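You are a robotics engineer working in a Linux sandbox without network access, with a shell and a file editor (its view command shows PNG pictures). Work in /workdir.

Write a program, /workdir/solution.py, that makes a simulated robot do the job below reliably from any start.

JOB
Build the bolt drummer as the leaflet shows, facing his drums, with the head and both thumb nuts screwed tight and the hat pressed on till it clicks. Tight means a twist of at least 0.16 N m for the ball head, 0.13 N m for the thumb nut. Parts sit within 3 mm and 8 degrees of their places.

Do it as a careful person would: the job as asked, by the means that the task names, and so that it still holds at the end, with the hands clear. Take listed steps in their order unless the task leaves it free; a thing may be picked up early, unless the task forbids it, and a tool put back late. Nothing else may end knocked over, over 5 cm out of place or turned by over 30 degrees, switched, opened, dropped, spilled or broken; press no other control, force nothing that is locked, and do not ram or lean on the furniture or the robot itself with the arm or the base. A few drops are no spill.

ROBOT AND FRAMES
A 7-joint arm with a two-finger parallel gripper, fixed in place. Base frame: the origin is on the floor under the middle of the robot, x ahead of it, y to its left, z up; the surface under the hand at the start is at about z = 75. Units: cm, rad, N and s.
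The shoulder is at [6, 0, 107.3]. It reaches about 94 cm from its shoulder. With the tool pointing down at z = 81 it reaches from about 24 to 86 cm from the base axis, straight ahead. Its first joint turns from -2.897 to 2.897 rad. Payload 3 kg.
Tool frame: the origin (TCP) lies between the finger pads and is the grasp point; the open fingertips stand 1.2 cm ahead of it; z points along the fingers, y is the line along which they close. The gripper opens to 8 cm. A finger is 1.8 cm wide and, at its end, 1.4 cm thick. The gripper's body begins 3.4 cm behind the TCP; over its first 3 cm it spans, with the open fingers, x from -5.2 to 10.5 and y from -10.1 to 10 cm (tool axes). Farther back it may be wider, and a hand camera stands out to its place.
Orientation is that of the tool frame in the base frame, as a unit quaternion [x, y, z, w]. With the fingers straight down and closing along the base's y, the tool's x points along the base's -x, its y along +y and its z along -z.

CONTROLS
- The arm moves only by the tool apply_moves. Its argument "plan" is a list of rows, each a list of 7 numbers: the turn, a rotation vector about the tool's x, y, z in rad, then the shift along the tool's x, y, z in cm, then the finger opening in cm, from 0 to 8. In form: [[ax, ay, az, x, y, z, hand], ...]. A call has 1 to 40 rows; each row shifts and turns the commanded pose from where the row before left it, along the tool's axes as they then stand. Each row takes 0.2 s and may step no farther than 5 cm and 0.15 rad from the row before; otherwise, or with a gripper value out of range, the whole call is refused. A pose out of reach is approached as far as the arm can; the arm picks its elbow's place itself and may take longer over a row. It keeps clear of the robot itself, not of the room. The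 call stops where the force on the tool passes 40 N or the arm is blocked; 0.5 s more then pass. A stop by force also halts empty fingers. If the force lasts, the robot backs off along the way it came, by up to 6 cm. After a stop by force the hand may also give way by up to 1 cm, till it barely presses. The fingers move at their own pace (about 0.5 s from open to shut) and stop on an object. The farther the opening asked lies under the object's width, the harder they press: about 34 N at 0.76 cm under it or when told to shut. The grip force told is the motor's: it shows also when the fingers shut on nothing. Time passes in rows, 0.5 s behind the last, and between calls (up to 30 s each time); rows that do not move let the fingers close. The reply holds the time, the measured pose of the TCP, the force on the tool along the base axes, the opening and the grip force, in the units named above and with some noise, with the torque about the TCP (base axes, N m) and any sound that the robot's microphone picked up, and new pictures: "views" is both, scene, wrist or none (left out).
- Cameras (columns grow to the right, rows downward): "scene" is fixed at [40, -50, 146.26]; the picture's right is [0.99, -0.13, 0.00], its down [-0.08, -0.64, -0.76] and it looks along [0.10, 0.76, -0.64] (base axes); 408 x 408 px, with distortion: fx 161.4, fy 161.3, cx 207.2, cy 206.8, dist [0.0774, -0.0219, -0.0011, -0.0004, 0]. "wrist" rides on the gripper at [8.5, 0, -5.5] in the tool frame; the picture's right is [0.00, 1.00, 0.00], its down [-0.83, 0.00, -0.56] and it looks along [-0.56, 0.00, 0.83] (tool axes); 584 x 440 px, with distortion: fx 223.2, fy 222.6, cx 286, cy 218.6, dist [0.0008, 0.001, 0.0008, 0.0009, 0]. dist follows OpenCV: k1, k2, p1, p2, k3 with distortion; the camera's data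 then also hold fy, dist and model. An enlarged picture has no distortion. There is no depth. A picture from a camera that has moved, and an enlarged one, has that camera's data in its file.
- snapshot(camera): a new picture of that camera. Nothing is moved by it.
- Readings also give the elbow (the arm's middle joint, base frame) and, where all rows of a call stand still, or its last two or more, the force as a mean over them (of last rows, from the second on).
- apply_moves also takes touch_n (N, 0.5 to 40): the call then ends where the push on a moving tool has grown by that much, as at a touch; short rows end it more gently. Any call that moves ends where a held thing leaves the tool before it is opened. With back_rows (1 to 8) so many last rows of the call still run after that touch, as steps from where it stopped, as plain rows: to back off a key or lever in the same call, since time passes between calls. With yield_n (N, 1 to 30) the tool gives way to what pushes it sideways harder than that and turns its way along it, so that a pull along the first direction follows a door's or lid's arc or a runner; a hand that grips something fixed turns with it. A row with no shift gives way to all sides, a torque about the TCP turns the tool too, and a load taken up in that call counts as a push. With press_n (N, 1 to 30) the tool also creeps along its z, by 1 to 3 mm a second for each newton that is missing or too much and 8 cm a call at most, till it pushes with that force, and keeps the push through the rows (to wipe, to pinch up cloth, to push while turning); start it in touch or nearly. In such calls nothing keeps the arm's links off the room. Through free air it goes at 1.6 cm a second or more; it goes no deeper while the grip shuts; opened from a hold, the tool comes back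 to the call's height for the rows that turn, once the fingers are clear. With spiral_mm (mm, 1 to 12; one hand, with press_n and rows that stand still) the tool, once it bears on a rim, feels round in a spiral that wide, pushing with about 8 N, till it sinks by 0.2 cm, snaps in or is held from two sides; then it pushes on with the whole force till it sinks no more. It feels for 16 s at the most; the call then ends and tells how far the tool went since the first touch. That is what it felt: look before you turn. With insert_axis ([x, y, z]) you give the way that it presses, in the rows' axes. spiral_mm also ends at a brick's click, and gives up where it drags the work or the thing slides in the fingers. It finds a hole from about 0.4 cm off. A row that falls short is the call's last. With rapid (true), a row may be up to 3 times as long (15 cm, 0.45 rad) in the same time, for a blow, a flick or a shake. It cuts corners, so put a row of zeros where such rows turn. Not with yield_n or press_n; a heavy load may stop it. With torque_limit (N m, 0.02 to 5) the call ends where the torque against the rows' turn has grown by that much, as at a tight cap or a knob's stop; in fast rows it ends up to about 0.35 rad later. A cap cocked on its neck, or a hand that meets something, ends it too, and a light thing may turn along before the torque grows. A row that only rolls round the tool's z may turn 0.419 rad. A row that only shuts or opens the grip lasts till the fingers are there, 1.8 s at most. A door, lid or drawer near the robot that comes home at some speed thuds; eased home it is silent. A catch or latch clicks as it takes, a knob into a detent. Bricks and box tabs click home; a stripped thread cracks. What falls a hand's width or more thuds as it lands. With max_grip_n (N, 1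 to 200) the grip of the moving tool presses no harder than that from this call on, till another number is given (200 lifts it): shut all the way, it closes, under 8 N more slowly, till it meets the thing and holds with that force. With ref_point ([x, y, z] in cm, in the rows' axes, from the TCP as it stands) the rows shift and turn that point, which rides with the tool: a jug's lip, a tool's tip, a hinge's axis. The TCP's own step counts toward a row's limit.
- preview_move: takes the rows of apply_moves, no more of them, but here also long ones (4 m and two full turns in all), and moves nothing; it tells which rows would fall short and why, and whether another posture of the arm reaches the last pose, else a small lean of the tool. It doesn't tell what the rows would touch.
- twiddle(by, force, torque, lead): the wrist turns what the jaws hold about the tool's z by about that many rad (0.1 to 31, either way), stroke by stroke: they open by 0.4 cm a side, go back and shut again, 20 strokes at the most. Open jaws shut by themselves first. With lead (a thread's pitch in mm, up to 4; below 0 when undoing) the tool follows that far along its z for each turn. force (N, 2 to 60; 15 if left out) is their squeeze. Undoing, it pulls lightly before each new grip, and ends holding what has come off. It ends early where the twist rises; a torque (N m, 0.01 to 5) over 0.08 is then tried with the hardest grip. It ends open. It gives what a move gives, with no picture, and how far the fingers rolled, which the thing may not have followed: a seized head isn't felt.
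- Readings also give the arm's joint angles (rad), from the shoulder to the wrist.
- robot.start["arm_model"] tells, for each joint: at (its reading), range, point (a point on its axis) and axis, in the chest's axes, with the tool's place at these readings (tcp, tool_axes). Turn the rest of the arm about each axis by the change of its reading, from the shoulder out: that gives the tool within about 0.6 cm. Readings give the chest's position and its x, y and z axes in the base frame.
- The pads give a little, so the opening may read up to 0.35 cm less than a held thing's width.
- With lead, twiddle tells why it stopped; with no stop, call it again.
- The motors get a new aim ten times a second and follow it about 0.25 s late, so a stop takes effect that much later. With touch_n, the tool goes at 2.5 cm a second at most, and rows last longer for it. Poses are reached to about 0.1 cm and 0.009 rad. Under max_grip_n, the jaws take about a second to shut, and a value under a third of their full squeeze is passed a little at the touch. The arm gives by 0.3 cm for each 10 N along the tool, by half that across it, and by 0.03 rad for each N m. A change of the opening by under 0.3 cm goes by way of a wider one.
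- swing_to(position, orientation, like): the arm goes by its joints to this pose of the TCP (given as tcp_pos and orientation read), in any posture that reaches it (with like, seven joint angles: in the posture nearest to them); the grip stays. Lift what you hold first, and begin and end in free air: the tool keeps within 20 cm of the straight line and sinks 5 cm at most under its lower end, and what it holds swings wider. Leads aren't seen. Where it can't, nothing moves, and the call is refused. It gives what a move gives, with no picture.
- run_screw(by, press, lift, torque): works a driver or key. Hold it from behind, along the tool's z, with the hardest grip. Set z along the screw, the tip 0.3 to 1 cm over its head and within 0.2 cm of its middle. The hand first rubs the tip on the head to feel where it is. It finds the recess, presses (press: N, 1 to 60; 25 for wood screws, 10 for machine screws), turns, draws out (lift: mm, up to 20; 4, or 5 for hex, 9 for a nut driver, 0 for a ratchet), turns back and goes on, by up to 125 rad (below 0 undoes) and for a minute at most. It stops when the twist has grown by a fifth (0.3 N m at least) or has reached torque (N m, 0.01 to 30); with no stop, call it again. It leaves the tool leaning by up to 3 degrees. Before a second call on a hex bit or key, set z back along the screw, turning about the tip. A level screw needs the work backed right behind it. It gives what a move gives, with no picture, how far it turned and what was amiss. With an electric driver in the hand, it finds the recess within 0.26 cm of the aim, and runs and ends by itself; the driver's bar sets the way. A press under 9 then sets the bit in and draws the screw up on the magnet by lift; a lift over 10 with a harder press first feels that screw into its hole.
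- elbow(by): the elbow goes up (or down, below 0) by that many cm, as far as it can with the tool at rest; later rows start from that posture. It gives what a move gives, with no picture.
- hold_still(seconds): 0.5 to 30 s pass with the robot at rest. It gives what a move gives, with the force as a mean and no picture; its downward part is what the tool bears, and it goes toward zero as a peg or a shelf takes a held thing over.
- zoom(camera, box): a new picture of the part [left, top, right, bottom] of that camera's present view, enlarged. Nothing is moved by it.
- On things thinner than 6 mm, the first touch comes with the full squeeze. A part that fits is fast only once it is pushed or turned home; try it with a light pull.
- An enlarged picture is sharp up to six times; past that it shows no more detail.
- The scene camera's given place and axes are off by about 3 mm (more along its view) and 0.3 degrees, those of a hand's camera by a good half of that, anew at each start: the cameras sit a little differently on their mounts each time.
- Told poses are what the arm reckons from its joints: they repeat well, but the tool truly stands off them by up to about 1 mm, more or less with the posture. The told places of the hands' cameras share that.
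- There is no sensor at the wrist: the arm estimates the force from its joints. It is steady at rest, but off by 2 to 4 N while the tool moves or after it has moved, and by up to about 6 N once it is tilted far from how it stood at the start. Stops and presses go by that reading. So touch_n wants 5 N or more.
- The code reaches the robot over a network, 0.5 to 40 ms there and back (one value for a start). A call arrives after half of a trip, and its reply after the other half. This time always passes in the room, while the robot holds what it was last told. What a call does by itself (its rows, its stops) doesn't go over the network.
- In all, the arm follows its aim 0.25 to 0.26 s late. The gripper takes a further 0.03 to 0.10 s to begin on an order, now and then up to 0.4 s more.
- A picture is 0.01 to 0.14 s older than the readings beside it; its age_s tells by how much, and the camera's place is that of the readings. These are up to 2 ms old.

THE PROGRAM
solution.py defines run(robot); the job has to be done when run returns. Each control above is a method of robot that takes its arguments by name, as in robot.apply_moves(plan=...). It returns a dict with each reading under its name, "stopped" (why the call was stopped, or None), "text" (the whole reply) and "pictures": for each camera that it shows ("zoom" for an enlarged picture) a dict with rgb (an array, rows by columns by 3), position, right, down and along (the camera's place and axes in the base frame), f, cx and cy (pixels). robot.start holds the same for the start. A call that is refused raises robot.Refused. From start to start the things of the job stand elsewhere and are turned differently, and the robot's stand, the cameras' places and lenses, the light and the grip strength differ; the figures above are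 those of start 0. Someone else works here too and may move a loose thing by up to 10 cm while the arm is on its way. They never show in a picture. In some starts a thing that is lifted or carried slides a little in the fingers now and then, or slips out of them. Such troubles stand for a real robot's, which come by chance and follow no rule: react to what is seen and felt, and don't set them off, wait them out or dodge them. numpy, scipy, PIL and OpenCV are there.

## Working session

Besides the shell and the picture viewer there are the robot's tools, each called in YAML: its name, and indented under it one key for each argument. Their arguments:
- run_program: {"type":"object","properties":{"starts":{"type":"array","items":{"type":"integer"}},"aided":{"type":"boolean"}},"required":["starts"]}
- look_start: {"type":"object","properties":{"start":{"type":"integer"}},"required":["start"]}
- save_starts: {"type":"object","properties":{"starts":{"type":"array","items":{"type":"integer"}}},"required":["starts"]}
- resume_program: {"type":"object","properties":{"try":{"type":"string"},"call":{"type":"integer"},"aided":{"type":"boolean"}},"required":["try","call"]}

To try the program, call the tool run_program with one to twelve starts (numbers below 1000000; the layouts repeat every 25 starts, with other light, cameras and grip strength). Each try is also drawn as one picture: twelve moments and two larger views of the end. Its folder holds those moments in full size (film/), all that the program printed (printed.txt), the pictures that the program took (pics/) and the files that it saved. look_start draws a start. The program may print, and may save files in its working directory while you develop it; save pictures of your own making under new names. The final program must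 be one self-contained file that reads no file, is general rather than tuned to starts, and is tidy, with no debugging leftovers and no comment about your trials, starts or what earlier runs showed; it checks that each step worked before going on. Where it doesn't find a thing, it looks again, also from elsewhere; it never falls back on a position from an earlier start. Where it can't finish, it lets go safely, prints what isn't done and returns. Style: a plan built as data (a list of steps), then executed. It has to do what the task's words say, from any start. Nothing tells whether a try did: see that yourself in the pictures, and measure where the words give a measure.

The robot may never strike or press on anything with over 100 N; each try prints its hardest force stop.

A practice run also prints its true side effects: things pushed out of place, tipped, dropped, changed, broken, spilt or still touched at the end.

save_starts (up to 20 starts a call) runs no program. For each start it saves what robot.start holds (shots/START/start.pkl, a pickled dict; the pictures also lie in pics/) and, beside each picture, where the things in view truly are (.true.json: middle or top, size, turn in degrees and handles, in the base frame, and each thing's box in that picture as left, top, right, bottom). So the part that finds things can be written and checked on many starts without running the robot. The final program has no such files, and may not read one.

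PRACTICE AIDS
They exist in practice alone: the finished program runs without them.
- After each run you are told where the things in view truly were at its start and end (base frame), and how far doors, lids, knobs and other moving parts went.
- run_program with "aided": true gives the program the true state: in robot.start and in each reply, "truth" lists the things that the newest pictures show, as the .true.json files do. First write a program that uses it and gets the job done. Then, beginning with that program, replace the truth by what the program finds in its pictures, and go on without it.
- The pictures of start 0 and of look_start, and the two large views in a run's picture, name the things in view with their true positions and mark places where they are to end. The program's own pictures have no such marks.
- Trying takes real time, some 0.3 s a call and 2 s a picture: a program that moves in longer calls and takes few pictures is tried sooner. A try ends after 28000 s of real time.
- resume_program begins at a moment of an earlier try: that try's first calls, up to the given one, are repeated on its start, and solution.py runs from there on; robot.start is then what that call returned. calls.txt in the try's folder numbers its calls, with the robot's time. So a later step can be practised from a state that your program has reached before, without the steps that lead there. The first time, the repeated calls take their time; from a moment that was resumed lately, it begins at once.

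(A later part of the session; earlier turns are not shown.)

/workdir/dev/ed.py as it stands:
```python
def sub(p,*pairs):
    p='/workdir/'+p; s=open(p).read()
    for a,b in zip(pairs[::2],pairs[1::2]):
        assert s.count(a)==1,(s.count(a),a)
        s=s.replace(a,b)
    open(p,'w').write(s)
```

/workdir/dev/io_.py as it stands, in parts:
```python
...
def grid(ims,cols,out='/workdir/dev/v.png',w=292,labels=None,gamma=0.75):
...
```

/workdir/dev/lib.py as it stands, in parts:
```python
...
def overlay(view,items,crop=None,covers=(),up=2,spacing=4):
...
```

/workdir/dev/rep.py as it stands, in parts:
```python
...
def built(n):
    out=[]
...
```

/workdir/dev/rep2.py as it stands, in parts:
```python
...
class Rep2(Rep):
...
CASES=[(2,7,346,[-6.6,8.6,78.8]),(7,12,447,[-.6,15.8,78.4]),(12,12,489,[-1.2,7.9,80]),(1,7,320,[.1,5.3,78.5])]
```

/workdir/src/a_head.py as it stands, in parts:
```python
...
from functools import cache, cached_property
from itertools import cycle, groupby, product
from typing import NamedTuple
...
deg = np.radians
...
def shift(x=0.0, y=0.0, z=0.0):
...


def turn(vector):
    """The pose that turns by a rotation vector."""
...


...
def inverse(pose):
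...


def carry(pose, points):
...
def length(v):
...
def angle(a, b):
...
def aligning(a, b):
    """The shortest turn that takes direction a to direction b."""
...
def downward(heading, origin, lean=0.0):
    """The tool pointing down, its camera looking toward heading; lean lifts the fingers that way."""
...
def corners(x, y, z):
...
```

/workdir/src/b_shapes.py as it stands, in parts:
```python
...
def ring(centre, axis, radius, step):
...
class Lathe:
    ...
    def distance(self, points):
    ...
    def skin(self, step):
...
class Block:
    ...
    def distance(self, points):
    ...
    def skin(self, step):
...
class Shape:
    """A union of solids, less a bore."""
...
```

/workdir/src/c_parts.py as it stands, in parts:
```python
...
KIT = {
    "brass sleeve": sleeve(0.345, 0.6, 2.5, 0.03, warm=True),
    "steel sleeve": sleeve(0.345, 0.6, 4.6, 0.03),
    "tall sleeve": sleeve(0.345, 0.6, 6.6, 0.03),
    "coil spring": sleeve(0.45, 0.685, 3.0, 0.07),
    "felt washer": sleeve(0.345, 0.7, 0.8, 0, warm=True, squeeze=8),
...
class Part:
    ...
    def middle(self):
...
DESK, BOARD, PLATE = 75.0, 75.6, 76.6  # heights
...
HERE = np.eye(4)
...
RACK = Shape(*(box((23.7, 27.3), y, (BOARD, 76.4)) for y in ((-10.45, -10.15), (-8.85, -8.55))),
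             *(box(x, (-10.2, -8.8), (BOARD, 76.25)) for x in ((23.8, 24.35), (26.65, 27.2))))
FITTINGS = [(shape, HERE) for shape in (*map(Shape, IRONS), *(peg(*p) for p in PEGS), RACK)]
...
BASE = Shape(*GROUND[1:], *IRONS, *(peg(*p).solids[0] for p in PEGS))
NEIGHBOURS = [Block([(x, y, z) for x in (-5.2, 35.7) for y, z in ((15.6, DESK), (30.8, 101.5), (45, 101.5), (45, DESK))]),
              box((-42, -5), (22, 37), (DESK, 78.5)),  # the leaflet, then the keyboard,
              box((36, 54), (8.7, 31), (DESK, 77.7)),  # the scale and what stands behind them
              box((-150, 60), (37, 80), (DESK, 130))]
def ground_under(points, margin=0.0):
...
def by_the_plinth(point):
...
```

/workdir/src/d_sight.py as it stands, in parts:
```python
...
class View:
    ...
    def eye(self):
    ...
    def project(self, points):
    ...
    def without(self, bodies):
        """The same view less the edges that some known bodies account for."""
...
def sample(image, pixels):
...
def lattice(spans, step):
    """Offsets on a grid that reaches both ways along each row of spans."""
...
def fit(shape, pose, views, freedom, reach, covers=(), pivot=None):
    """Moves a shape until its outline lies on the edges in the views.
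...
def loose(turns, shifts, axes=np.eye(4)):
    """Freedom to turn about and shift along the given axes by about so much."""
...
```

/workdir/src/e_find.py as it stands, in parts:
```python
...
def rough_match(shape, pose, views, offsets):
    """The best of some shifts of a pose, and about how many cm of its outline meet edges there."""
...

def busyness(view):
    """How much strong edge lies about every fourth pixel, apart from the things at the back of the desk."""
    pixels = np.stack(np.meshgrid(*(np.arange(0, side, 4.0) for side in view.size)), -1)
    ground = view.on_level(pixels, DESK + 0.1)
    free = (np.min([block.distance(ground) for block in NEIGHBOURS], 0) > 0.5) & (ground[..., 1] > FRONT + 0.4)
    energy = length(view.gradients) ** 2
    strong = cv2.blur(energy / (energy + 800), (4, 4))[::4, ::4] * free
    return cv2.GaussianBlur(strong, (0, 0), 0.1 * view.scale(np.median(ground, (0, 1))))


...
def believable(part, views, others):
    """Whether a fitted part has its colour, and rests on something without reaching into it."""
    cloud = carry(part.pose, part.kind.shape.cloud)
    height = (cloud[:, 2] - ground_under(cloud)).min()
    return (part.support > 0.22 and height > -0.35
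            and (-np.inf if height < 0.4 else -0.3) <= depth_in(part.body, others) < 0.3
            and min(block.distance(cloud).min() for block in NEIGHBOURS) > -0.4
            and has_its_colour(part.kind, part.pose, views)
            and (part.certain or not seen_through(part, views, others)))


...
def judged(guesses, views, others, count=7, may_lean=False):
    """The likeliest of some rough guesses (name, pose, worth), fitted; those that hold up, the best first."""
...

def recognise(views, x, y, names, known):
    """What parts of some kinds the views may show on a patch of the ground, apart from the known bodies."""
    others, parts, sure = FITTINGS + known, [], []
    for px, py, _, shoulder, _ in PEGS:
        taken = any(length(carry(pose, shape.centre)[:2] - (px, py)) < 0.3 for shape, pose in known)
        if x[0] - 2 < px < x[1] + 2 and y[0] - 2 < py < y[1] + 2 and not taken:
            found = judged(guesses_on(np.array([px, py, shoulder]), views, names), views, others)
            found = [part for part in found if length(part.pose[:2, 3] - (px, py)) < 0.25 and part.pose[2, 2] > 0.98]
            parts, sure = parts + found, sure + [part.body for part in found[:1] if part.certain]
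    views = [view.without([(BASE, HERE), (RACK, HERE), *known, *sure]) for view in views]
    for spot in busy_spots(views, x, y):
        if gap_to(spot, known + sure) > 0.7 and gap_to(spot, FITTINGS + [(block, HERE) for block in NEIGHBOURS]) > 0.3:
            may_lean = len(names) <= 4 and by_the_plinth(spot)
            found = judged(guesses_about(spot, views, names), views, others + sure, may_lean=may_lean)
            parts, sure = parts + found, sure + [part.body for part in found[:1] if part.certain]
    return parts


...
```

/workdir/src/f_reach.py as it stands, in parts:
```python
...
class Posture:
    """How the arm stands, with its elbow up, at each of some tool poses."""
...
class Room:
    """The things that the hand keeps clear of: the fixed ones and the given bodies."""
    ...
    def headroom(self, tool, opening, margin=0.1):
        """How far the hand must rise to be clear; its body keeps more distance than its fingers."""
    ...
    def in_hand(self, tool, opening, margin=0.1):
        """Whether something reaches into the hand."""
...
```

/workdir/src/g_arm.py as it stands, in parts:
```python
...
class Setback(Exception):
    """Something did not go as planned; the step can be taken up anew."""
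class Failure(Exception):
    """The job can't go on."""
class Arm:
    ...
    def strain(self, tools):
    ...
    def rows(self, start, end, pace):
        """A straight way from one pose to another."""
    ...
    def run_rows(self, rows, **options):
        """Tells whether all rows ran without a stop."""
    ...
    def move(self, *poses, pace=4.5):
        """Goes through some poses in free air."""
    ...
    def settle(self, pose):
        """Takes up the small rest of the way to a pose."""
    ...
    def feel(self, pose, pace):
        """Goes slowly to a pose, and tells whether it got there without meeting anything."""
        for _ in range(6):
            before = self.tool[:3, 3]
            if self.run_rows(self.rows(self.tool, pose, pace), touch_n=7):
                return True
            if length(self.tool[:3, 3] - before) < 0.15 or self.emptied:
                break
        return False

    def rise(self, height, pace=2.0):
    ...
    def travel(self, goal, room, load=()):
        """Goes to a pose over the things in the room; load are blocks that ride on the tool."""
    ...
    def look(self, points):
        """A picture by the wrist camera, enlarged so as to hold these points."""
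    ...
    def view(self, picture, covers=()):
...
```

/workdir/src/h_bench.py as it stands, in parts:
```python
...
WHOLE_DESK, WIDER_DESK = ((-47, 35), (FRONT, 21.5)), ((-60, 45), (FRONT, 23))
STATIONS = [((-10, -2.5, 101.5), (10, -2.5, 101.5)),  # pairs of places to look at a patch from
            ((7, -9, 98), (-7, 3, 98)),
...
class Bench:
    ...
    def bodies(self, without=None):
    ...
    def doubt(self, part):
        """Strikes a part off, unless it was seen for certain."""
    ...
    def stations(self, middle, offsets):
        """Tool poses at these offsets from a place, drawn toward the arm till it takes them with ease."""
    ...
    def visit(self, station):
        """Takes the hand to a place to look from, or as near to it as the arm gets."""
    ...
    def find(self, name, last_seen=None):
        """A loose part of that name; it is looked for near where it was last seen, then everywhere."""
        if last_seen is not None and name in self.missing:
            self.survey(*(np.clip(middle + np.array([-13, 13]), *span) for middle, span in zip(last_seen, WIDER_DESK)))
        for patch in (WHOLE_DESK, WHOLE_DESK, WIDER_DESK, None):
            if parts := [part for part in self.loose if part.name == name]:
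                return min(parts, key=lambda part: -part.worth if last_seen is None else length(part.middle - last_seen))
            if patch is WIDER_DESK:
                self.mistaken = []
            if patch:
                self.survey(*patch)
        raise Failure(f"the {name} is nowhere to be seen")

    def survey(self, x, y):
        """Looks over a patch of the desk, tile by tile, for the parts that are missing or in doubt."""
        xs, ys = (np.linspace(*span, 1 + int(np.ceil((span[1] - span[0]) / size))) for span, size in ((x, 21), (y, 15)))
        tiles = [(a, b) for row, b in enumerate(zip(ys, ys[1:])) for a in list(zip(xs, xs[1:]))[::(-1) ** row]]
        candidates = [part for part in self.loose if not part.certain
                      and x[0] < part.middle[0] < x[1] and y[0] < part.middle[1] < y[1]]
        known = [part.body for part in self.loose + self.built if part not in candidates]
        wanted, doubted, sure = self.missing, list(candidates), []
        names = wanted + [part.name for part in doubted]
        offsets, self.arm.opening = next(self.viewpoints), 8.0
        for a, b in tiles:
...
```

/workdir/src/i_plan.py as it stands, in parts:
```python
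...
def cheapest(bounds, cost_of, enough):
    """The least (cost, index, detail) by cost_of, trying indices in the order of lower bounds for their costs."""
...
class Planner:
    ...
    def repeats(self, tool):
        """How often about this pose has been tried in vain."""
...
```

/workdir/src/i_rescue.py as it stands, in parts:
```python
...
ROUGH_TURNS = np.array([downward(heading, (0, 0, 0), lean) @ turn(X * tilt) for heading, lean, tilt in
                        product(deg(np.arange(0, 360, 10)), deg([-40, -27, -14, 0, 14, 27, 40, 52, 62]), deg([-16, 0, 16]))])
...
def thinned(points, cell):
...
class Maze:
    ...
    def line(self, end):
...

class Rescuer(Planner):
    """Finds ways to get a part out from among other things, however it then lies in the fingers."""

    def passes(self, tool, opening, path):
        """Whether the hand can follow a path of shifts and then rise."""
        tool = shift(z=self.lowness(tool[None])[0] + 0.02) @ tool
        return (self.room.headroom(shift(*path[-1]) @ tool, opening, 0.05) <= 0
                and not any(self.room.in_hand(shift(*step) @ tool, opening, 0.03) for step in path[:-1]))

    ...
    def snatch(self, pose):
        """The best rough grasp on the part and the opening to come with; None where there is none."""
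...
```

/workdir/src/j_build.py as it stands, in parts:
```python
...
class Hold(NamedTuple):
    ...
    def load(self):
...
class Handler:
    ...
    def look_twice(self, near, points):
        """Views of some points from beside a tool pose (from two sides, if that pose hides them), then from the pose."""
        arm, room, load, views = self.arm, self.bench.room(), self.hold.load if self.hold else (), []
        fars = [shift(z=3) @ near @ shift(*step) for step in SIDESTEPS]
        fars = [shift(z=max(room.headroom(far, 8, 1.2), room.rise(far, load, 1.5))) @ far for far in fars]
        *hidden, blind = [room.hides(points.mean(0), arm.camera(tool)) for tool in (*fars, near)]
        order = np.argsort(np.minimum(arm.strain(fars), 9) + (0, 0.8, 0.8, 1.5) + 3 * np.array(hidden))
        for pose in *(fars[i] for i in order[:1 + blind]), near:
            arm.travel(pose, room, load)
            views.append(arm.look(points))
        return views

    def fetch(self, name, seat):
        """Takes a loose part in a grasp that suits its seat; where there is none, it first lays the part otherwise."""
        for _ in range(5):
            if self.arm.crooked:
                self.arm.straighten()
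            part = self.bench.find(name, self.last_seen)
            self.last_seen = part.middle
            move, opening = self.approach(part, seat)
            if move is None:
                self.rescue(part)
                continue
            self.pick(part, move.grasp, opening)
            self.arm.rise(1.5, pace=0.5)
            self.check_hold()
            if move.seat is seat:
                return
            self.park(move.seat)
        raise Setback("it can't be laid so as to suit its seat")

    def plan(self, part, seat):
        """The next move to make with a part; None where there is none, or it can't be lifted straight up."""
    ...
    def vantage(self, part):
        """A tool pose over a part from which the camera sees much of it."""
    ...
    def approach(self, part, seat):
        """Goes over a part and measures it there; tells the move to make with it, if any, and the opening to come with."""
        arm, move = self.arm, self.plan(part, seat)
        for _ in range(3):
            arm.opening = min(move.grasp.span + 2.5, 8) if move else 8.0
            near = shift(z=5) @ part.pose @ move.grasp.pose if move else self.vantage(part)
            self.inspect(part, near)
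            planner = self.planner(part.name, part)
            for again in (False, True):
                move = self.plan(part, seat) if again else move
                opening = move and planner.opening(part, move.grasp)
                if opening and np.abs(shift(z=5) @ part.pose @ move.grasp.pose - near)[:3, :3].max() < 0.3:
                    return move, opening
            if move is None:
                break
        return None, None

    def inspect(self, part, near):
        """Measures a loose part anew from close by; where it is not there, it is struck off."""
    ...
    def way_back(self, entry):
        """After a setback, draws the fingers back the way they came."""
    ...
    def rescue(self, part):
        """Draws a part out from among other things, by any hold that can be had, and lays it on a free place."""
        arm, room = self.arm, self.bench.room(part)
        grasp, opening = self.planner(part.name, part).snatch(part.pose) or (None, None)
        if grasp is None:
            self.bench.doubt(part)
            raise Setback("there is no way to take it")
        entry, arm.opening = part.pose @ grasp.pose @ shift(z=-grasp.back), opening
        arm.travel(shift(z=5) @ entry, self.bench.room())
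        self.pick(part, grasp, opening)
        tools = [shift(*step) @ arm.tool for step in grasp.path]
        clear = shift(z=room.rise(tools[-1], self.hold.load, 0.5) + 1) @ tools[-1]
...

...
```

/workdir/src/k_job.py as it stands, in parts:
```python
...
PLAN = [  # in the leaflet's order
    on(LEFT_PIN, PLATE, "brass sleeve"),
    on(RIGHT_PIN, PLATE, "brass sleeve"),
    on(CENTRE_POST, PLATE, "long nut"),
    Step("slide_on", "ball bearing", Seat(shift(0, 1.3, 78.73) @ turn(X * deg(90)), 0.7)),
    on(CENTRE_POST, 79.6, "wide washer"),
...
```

View /workdir/dev/v.png

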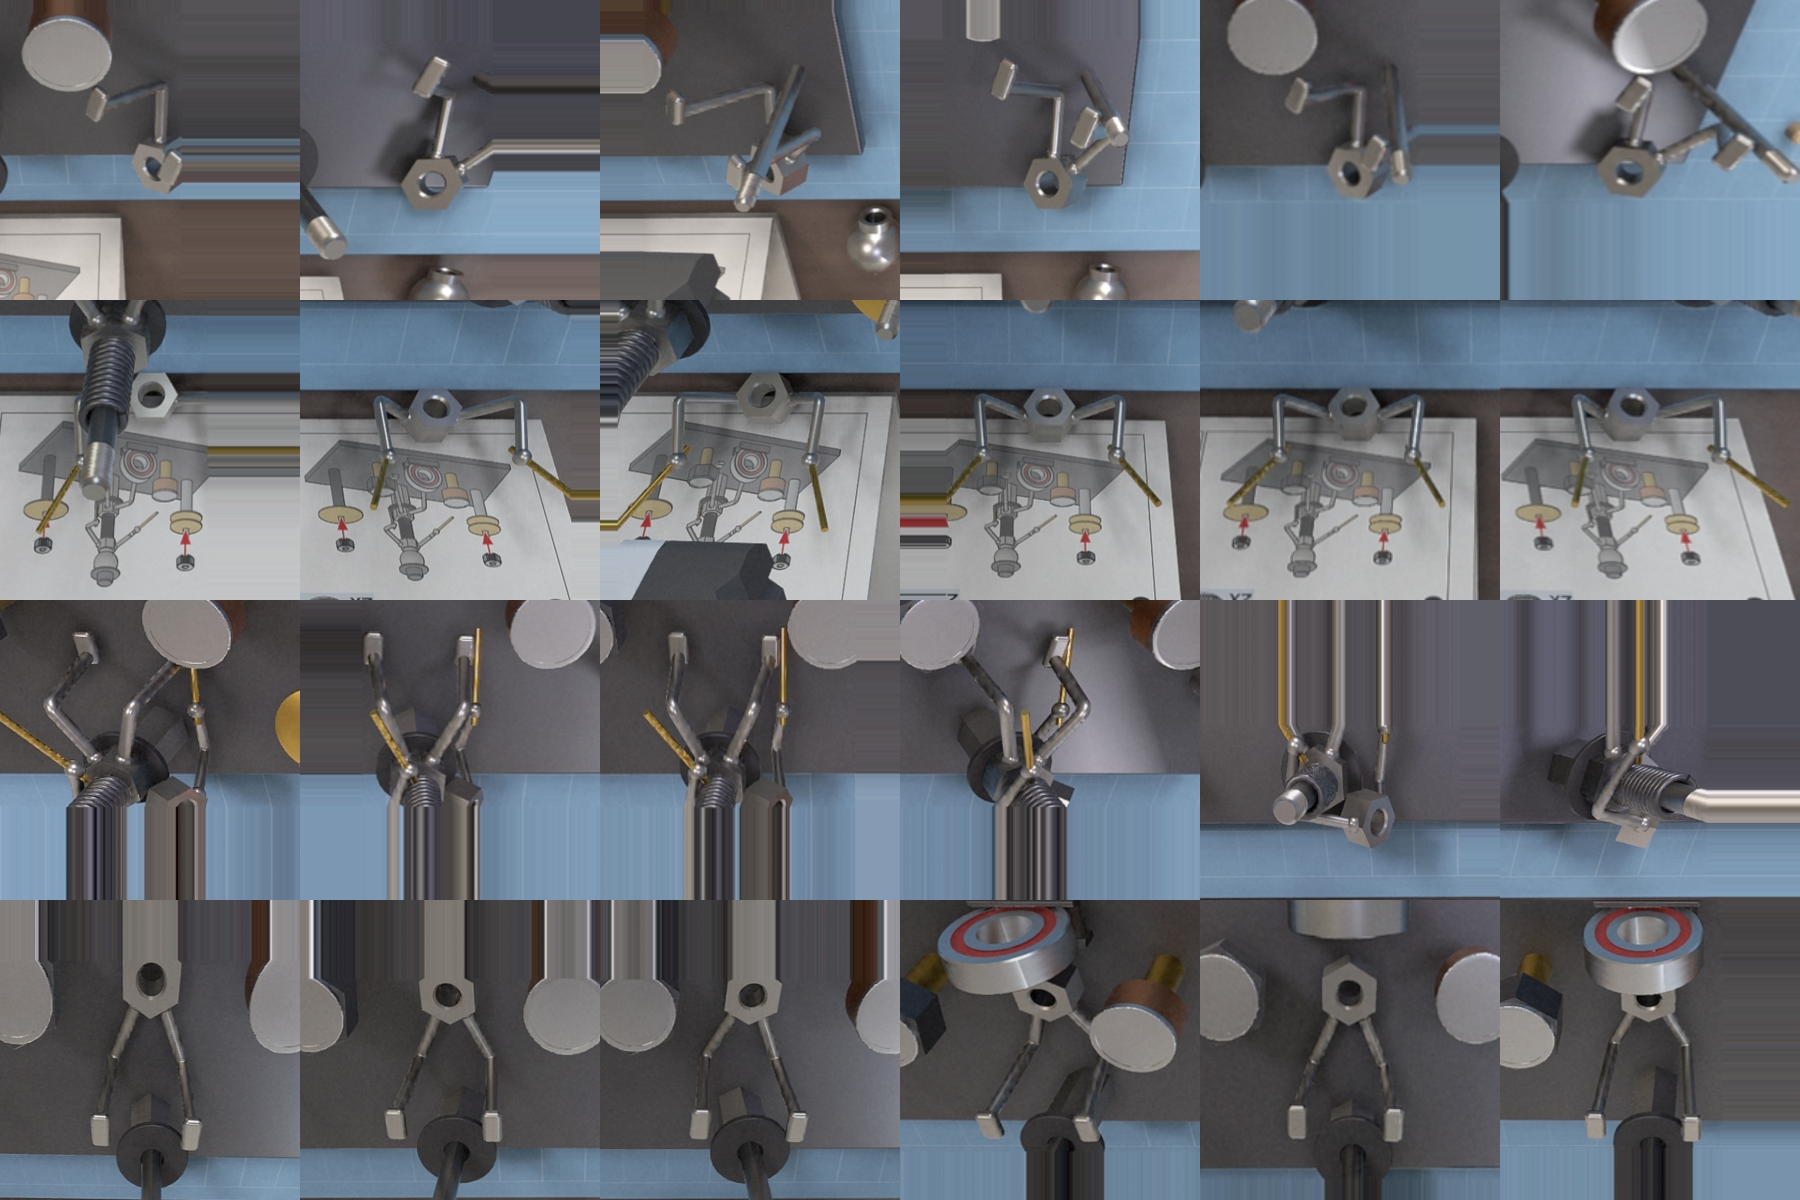

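```bash
cd /workdir/dev && export OMP_NUM_THREADS=1 OPENBLAS_NUM_THREADS=1 && python3 - <<'E'
from ed import sub
sub('src/e_find.py','''def recognise(views''','''def rummaged(views, middle, name, known):
    """The fits that hold up of a part that leans or hangs anyhow about a place; of a nut with limbs, the nut is sought first."""
    kind, others = KIT[name], FITTINGS + known
    body = Shape(kind.shape.solids[0], bore=kind.shape.bore) if kind.sides == 1 else kind.shape
    flips = [HERE, kind.flip] if kind.sides == 1 else [HERE]
    rises = np.arange(0.014 if kind.flips or kind.sides == 1 else -0.986, 1, 0.028)
    axes = [(np.sqrt(1 - z * z) * np.cos(2.4 * i), np.sqrt(1 - z * z) * np.sin(2.4 * i), z) for i, z in enumerate(rises)]
    turns = [aligning(Z, np.array(axis)) @ turn(Z * spin) @ shift(*-body.centre)
             for axis in axes for spin in deg([0, 30][:1 + bool(kind.sides)])]
    plain = [view.without([(BASE, HERE), (RACK, HERE), *known]) for view in views]
    maps, offsets, rough = [busyness(view, False) for view in plain], lattice(1.5 * np.eye(3), 0.3), []
    for cell in np.append(middle[:2], BOARD + 3.6) + lattice(np.diag([13.2, 9.9, 1.65]), 3.3)[::1]:
        places = cell + offsets
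        votes = np.sort([sample(busy, view.project(places)[None] / 4)[0] for view, busy in zip(plain, maps)], 0)
        free = (places[:, 2] > ground_under(places) + 0.2) & (NEIGHBOURS[0].distance(places) > 0.2)
        if (fair := free & (votes[len(views) // 3] > 0.05)).any():
            rough.append(max((rough_match(body, shift(*cell) @ turned, plain, offsets[fair]) for turned in turns),
                             key=lambda guess: guess[1]))
    guesses = []
    for pose, _ in sorted(rough, key=lambda guess: -guess[1])[:12]:
        pose = fit(body, pose, plain, loose(0.2, 0.2), 0.3, others).pose
        guesses += [(name, *rough_match(kind.shape, pose @ turn(Z * spin) @ flip, plain, lattice(0.2 * np.eye(3), 0.2)))
                    for flip in flips for spin in deg(np.arange(0, 360 if kind.sides == 1 else 1, 60))]
    return judged(guesses, views, others, may_lean=True)


def recognise(views''',
'''def busyness(view):
    """How much strong edge lies about every fourth pixel, apart from the things at the back of the desk."""''','''def busyness(view, desk_only=True):
    """How much strong edge lies about every fourth pixel; perhaps apart from the things at the back of the desk."""''',
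'''[::4, ::4] * free''','''[::4, ::4] * (free | (not desk_only))''',
'''            and min(block.distance(cloud).min() for block in NEIGHBOURS) > -0.4''','''            and min(block.distance(cloud).min() for block in NEIGHBOURS) > -0.6''')
sub('src/e_find.py',"lattice(np.diag([13.2, 9.9, 1.65]), 3.3)[::1]","np.array(list(product(3.3 * np.arange(-4, 5), 3.3 * np.arange(-3, 4), (-1.65, 1.65))))")
E
cat > t12.py <<'E'
from rep2 import *
ims=[]
for (s,k,n,spot),ids in zip(CASES,((363,365,388,390),(459,461,463,465),(501,503,505,507),(324,326,333,335))):
    R=Rep2(s,k); vs=[R.view(i) for i in ids]; t=time.time()
    f=rummaged(vs,np.array([0,6.,77]),R.name,R.known); print(s,spot,[(p.middle.round(1),round(p.support,2),round(p.proof,1)) for p in f[:3]],round(time.time()-t),flush=True)
    ims+=[overlay(v,[p.body for p in f[:1]],up=1) for v in vs]
grid(ims,4,w=440)
E
time python3 t12.py
```

```text
2 [-6.6, 8.6, 78.8] [(array([-7. , 10.3, 77.6]), 0.4, 38.5), (array([-7. , 10.3, 77.7]), 0.23, 8.3), (array([-7. , 10.4, 77.6]), 0.23, 6.8)] 14
7 [-0.6, 15.8, 78.4] [(array([-0.6, 15.3, 76.2]), 0.48, 51.5)] 10
12 [-1.2, 7.9, 80] [(array([-1.7, 10.2, 80.2]), 0.49, 33.4), (array([-1.7, 10.2, 80.2]), 0.49, 33.4), (array([-1.7, 10.2, 80.3]), 0.25, 3.9)] 9
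1 [0.1, 5.3, 78.5] [(array([ 0.1,  3.4, 77.3]), 0.42, 37.6), (array([ 0.1,  3.5, 77.2]), 0.38, 30.4), (array([ 0.1,  3.5, 77.3]), 0.24, 4.4)] 11
real	0m45.167s
user	0m45.142s
sys	0m0.160s
```

```bash
cd /workdir/dev && export OMP_NUM_THREADS=1 OPENBLAS_NUM_THREADS=1 && python3 - <<'E'
from ed import sub
sub('src/e_find.py',"np.append(middle[:2], BOARD + 3.6) + np.array(list(product(3.3 * np.arange(-4, 5), 3.3 * np.arange(-3, 4), (-1.65, 1.65))))",
"np.append(middle[:2], DESK + 1.6) + 3.3 * np.array(list(product(range(-4, 5), range(-3, 4), range(3))))",
"    return judged(guesses, views, others, may_lean=True)\n","    return [part for part in judged(guesses, views, others, may_lean=True) if part.support > 0.3 and part.proof > 8]\n")
sub('src/h_bench.py','''        """A loose part of that name; it is looked for near where it was last seen, then everywhere."""
        if last_seen is not None and name in self.missing:
            self.survey(*(np.clip(middle + np.array([-13, 13]), *span) for middle, span in zip(last_seen, WIDER_DESK)))
        for patch in (WHOLE_DESK, WHOLE_DESK, WIDER_DESK, None):
            if parts := [part for part in self.loose if part.name == name]:
                return min(parts, key=lambda part: -part.worth if last_seen is None else length(part.middle - last_seen))
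            if patch is WIDER_DESK:
                self.mistaken = []
            if patch:
                self.survey(*patch)
        raise Failure(f"the {name} is nowhere to be seen")
''','''        """A loose part of that name; it is looked for near where it was last seen, then everywhere."""
        if last_seen is not None and name in self.missing:
            self.survey(*(np.clip(middle + np.array([-13, 13]), *span) for middle, span in zip(last_seen, WIDER_DESK)))
        if last_seen is not None and name in self.missing and by_the_plinth(last_seen):
            self.rummage(name, PLINTH_MIDDLE)
        searches = [(self.survey, *WHOLE_DESK), (self.rummage, name, PLINTH_MIDDLE), (self.survey, *WHOLE_DESK),
                    (self.mistaken.clear,), (self.survey, *WIDER_DESK), *((self.rummage, name, middle) for middle in PATCHES)]
        while not (parts := [part for part in self.loose if part.name == name]):
            if not searches:
                raise Failure(f"the {name} is nowhere to be seen")
            search, *arguments = searches.pop(0)
            search(*arguments)
        return min(parts, key=lambda part: -part.worth if last_seen is None else length(part.middle - last_seen))

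    def rummage(self, name, middle):
        """Looks over a patch from four places for a part that does not simply lie on the ground."""
        views, self.arm.opening = [], 8.0
        for station in self.stations(middle, next(self.viewpoints) + next(self.viewpoints)):
            self.visit(station)
            views.append(self.arm.look(middle + corners((-13, 13), (-10, 10), (DESK + 3,))))
        self.loose += rummaged(views, middle, name, self.bodies())[:1]
''',
'''STATIONS = [''','''PLINTH_MIDDLE = np.array([0.0, 7, 0])
PATCHES = np.array(list(product((0.0, -25, 25, -45), (10, -10), (0,))))  # middles
STATIONS = [''')
open('/workdir/src/i_rescue.py','a').write('''
    def ease(self, middle):
        """How freely the upright hand could come down on the part, were its middle there."""
        tools = np.array([downward(heading, (*middle[:2], ground_under(middle) + 1.35)) for heading in np.arange(0, 3.1, 0.26)])
        needs = np.array([self.room.headroom(tool, min(2 * self.kind.shape.radius + 1.2, 8)) for tool in tools])
        return min(np.exp(-needs / 2).sum(), 5)

    def slides(self, pose):
        """The straight ways that the part is free to slide, each as its shifts in steps, and what each shift is worth."""
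        shape, cloud = self.kind.shape, carry(pose, self.kind.shape.cloud)
        near = carry(inverse(pose), self.room.near(cloud, 13))

        def gap(step):
            return min(shape.distance(near - step @ pose[:3, :3]).min(initial=1), NEIGHBOURS[0].distance(cloud + step).min(),
                       (cloud[:, 2] - ground_under(cloud + step)).min() + 0.2)

        least = min(gap(0 * Z) - 0.1, 0.05)
        ways = [list(takewhile(lambda step: gap(step) > least, np.outer(np.arange(0.75, 12.1, 0.75), way)))
                for way in ring(np.zeros(3), Z, 1, 0.39)[0]]
        return [(way, [self.ease(cloud.mean(0) + step) - 0.05 * length(step) for step in way]) for way in ways if len(way) > 1]

    def fingertips_on(self, pose):
        """Tool poses and openings that put the lowest edge of a finger on top of the part."""
        trunk, found = carry(pose, self.kind.shape.solids[0].skin(0.25)), []
        tops, turns = thinned(trunk[trunk[:, 2] > trunk[:, 2].max() - 0.15], 1.0), shift(*trunk.mean(0)) @ ROUGH_TURNS
        for tool, opening, side in product(turns[np.isfinite(self.bounds(turns, 4))], (0.2, 4.0, 8.0), (-1, 1)):
            tip = carry(tool, corners((-0.9, 0.9), side * (opening / 2 + np.array([0, 1.4])), (1.2,)))
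            if side * tool[2, 1] < 0.01:
                found += [(shift(*top - tip[tip[:, 2] < tip[:, 2].min() + 0.05].mean(0)) @ tool, opening) for top in tops]
        return found

    def drag(self, pose):
        """The best way to drag the part toward the open under a fingertip; None where there is none."""
        slides, starts = self.slides(pose), self.fingertips_on(pose)
        if not (slides and starts):
            return None
        most, middle = max(max(worths) for _, worths in slides), carry(pose, self.kind.shape.centre)
        bounds = 0.3 * self.bounds(np.array([tool for tool, _ in starts]), 0.1) - most
        bounds += [0.03 * length((tool[:3, 3] - middle)[:2]) for tool, _ in starts]

        def way_in(tool, opening):
            backs = () if self.room.in_hand(tool, opening, 0.08) else (0, 2, 4)
            return next((back for back in backs if self.room.headroom(tool @ shift(z=-back), opening, 0.08) <= 0), None)

        def cost_of(i):
            (tool, opening), best = starts[i], (np.inf, None)
            tool = shift(z=0.12) @ tool
            for way, worths in slides if (back := way_in(tool, opening)) is not None else ():
                for step, worth in zip(way, worths) if -max(worths) < best[0] else ():
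                    if (out := way_in(shift(*step) @ tool, opening)) is None:
                        break
                    if -worth < best[0] and length(step) > 1:
                        best = -worth, Drag(tool, opening, back, step, out)
            return bounds[i] + most + best[0] + self.repeats(tool), best[1]

        return cheapest(bounds, cost_of, 60)[2]
''')
sub('src/i_rescue.py','''class Rescuer(Planner):''','''class Drag(NamedTuple):
    """A fingertip's way with a part under it."""
    tool: np.ndarray  # just over the part
    opening: float
    back: float  # how much of the way in runs along the fingers
    way: np.ndarray
    out: float  # the same for the way out


class Rescuer(Planner):''')
sub('src/a_head.py',"cycle, groupby, product","cycle, groupby, product, takewhile")
sub('src/j_build.py','''        """Draws a part out from among other things, by any hold that can be had, and lays it on a free place."""
        arm, room = self.arm, self.bench.room(part)
        grasp, opening = self.planner(part.name, part).snatch(part.pose) or (None, None)
        if grasp is None:
            self.bench.doubt(part)
            raise Setback("there is no way to take it")
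''','''        """Brings a part that is hemmed in to a freer place."""
        planner = self.planner(part.name, part)
        if snatch := planner.snatch(part.pose):
            self.draw_out(part, *snatch)
        elif part.support > 0.3 and (drag := planner.drag(part.pose)):
            self.drag(part, drag)
        else:
            self.bench.doubt(part)
            raise Setback("there is no way to take it")

    def drag(self, part, drag):
        """Drags a part along under a fingertip."""
        arm, entry = self.arm, drag.tool @ shift(z=-drag.back)
        arm.opening = drag.opening
        arm.travel(shift(z=2.5) @ entry, self.bench.room())
        arm.settle(shift(z=2.5) @ entry)
        self.shunned.append(drag.tool)
        with self.way_back(entry):
            if arm.feel(shift(z=0.1) @ entry, 0.3):
                arm.feel(shift(z=0.1) @ drag.tool, 0.2)
            if length(arm.tool[:3, 3] - drag.tool[:3, 3]) > 0.7:
                raise Setback("the fingers met something on their way down")
        arm.feel(shift(z=-0.6) @ drag.tool, 0.1)
        arm.rise(-0.15)
        start = shift(z=-0.15) @ arm.tool
        arm.run_rows(arm.rows(arm.tool, start, 1.0) + arm.rows(start, shift(*drag.way) @ start, 0.4), touch_n=18)
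        part.pose = shift(*(arm.tool - start)[:2, 3]) @ part.pose
        end = shift(*(arm.tool - drag.tool)[:2, 3], 0.2) @ drag.tool
        arm.move(end, end @ shift(z=-drag.out), shift(z=1) @ end @ shift(z=-drag.out), pace=0.5)

    def draw_out(self, part, grasp, opening):
        """Draws a part out from among other things by a rough grasp, and lays it on a free place."""
        arm, room = self.arm, self.bench.room(part)
''',
'''        for _ in range(5):
            if self.arm.crooked:''','''        for _ in range(6):
            if self.arm.crooked:''',
'''        arm, move = self.arm, self.plan(part, seat)
        for _ in range(3):
            arm.opening = min(move.grasp.span + 2.5, 8) if move else 8.0
            near = shift(z=5) @ part.pose @ move.grasp.pose if move else self.vantage(part)
            self.inspect(part, near)
''','''        arm, move = self.arm, None if self.last_seen_on_plinth else self.plan(part, seat)
        for _ in range(4):
            arm.opening = min(move.grasp.span + 2.5, 8) if move else 8.0
            near = shift(z=5) @ part.pose @ move.grasp.pose if move else self.vantage(part)
            self.shunned.append(shift(z=-5) @ near)
            self.inspect(part, near)
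            self.shunned.pop()
'''.replace("self.last_seen_on_plinth","ground_under(part.middle) == PLATE"),
'''        order = np.argsort(np.minimum(arm.strain(fars), 9) + (0, 0.8, 0.8, 1.5) + 3 * np.array(hidden))
        for pose in *(fars[i] for i in order[:1 + blind]), near:
''','''        *rolls, roll = Posture(np.array([*fars, near]), arm.shoulder).roll
        awkward = np.minimum(arm.strain(fars), 9) + 9 * (np.abs(rolls - roll) > 2)
        first, second, *_ = np.argsort(awkward + (0, 0.8, 0.8, 1.5) + 3 * np.array(hidden))
        for pose in fars[first], *[fars[second]] * bool(blind and awkward[second] < 9), near:
''')
E
cat > t13.py <<'E'
from rep2 import *
def show(name,pose,known,sh,tag):
    t=time.time(); r=Rescuer(KIT[name],Room(known),sh); line=[]
    for _ in range(3):
        if _ or tag:
            g=r.snatch(pose)
            if g: line.append('SNATCH'); break
        d=r.drag(pose)
        if not d: line.append('STUCK'); break
        pose=shift(*d.way)@pose; e=r.ease(carry(pose,KIT[name].shape.centre)); line.append(f'drag {d.way[:2].round(1)} o{d.opening} b{d.back}{d.out} lean {np.degrees(angle(d.tool[:3,2],-Z)):.0f} ease {e:.1f}')
        if e>2: break
    print(name,*line,round(time.time()-t),flush=True)
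for s,k,pose in ((0,4,shift(2.4,9.5,76.62)),(6,4,shift(.95,12.78,75.62)),(3,14,shift(4.97,8.52,76.62)),(7,19,shift(-5.36,4.21,76.6)),(10,11,shift(-3.82,6.59,77.1)@turn(X*np.pi))):
    R=Rep2(s,k); show(R.name,pose,R.known,R.st['shoulder'],0)
for k,pose,sh,ok in pickle.load(open('cov1.pkl','rb')):
    if not ok and k>12: print(pose[:2,3].round(1),end=' '); show(PLAN[k].name,pose,[p.body for p in built(k)],sh,0)
E
time timeout 200 python3 t13.py
```

```text
wide washer drag [11.2  0. ] o8.0 b00 lean 14 ease 5.0 8
wide washer drag [-12.   0.] o4.0 b00 lean 0 ease 5.0 2
felt washer STUCK 5
thumb nut STUCK 4
small cymbal drag [-7.4  7.4] o0.2 b00 lean 16 ease 5.0 2
[4.2 6. ] large cymbal STUCK 8
[3.6 1.3] felt washer STUCK 3
[5.6 3.5] ball head drag [ 2.  -4.9] o8.0 b40 lean 40 ease 5.0 3
[5.5 7.1] hat STUCK 3
[-5.9  4.9] hat drag [-2.  -4.9] o8.0 b20 lean 16 ease 5.0 3
[-6.1  4.4] thumb nut drag [-3.7 -3.7] o4.0 b40 lean 27 ease 5.0 3
[-2.1  6.8] thumb nut STUCK 6
[-0.4  3.9] thumb nut STUCK 3
real	0m51.070s
user	0m50.420s
sys	0m0.154s
```

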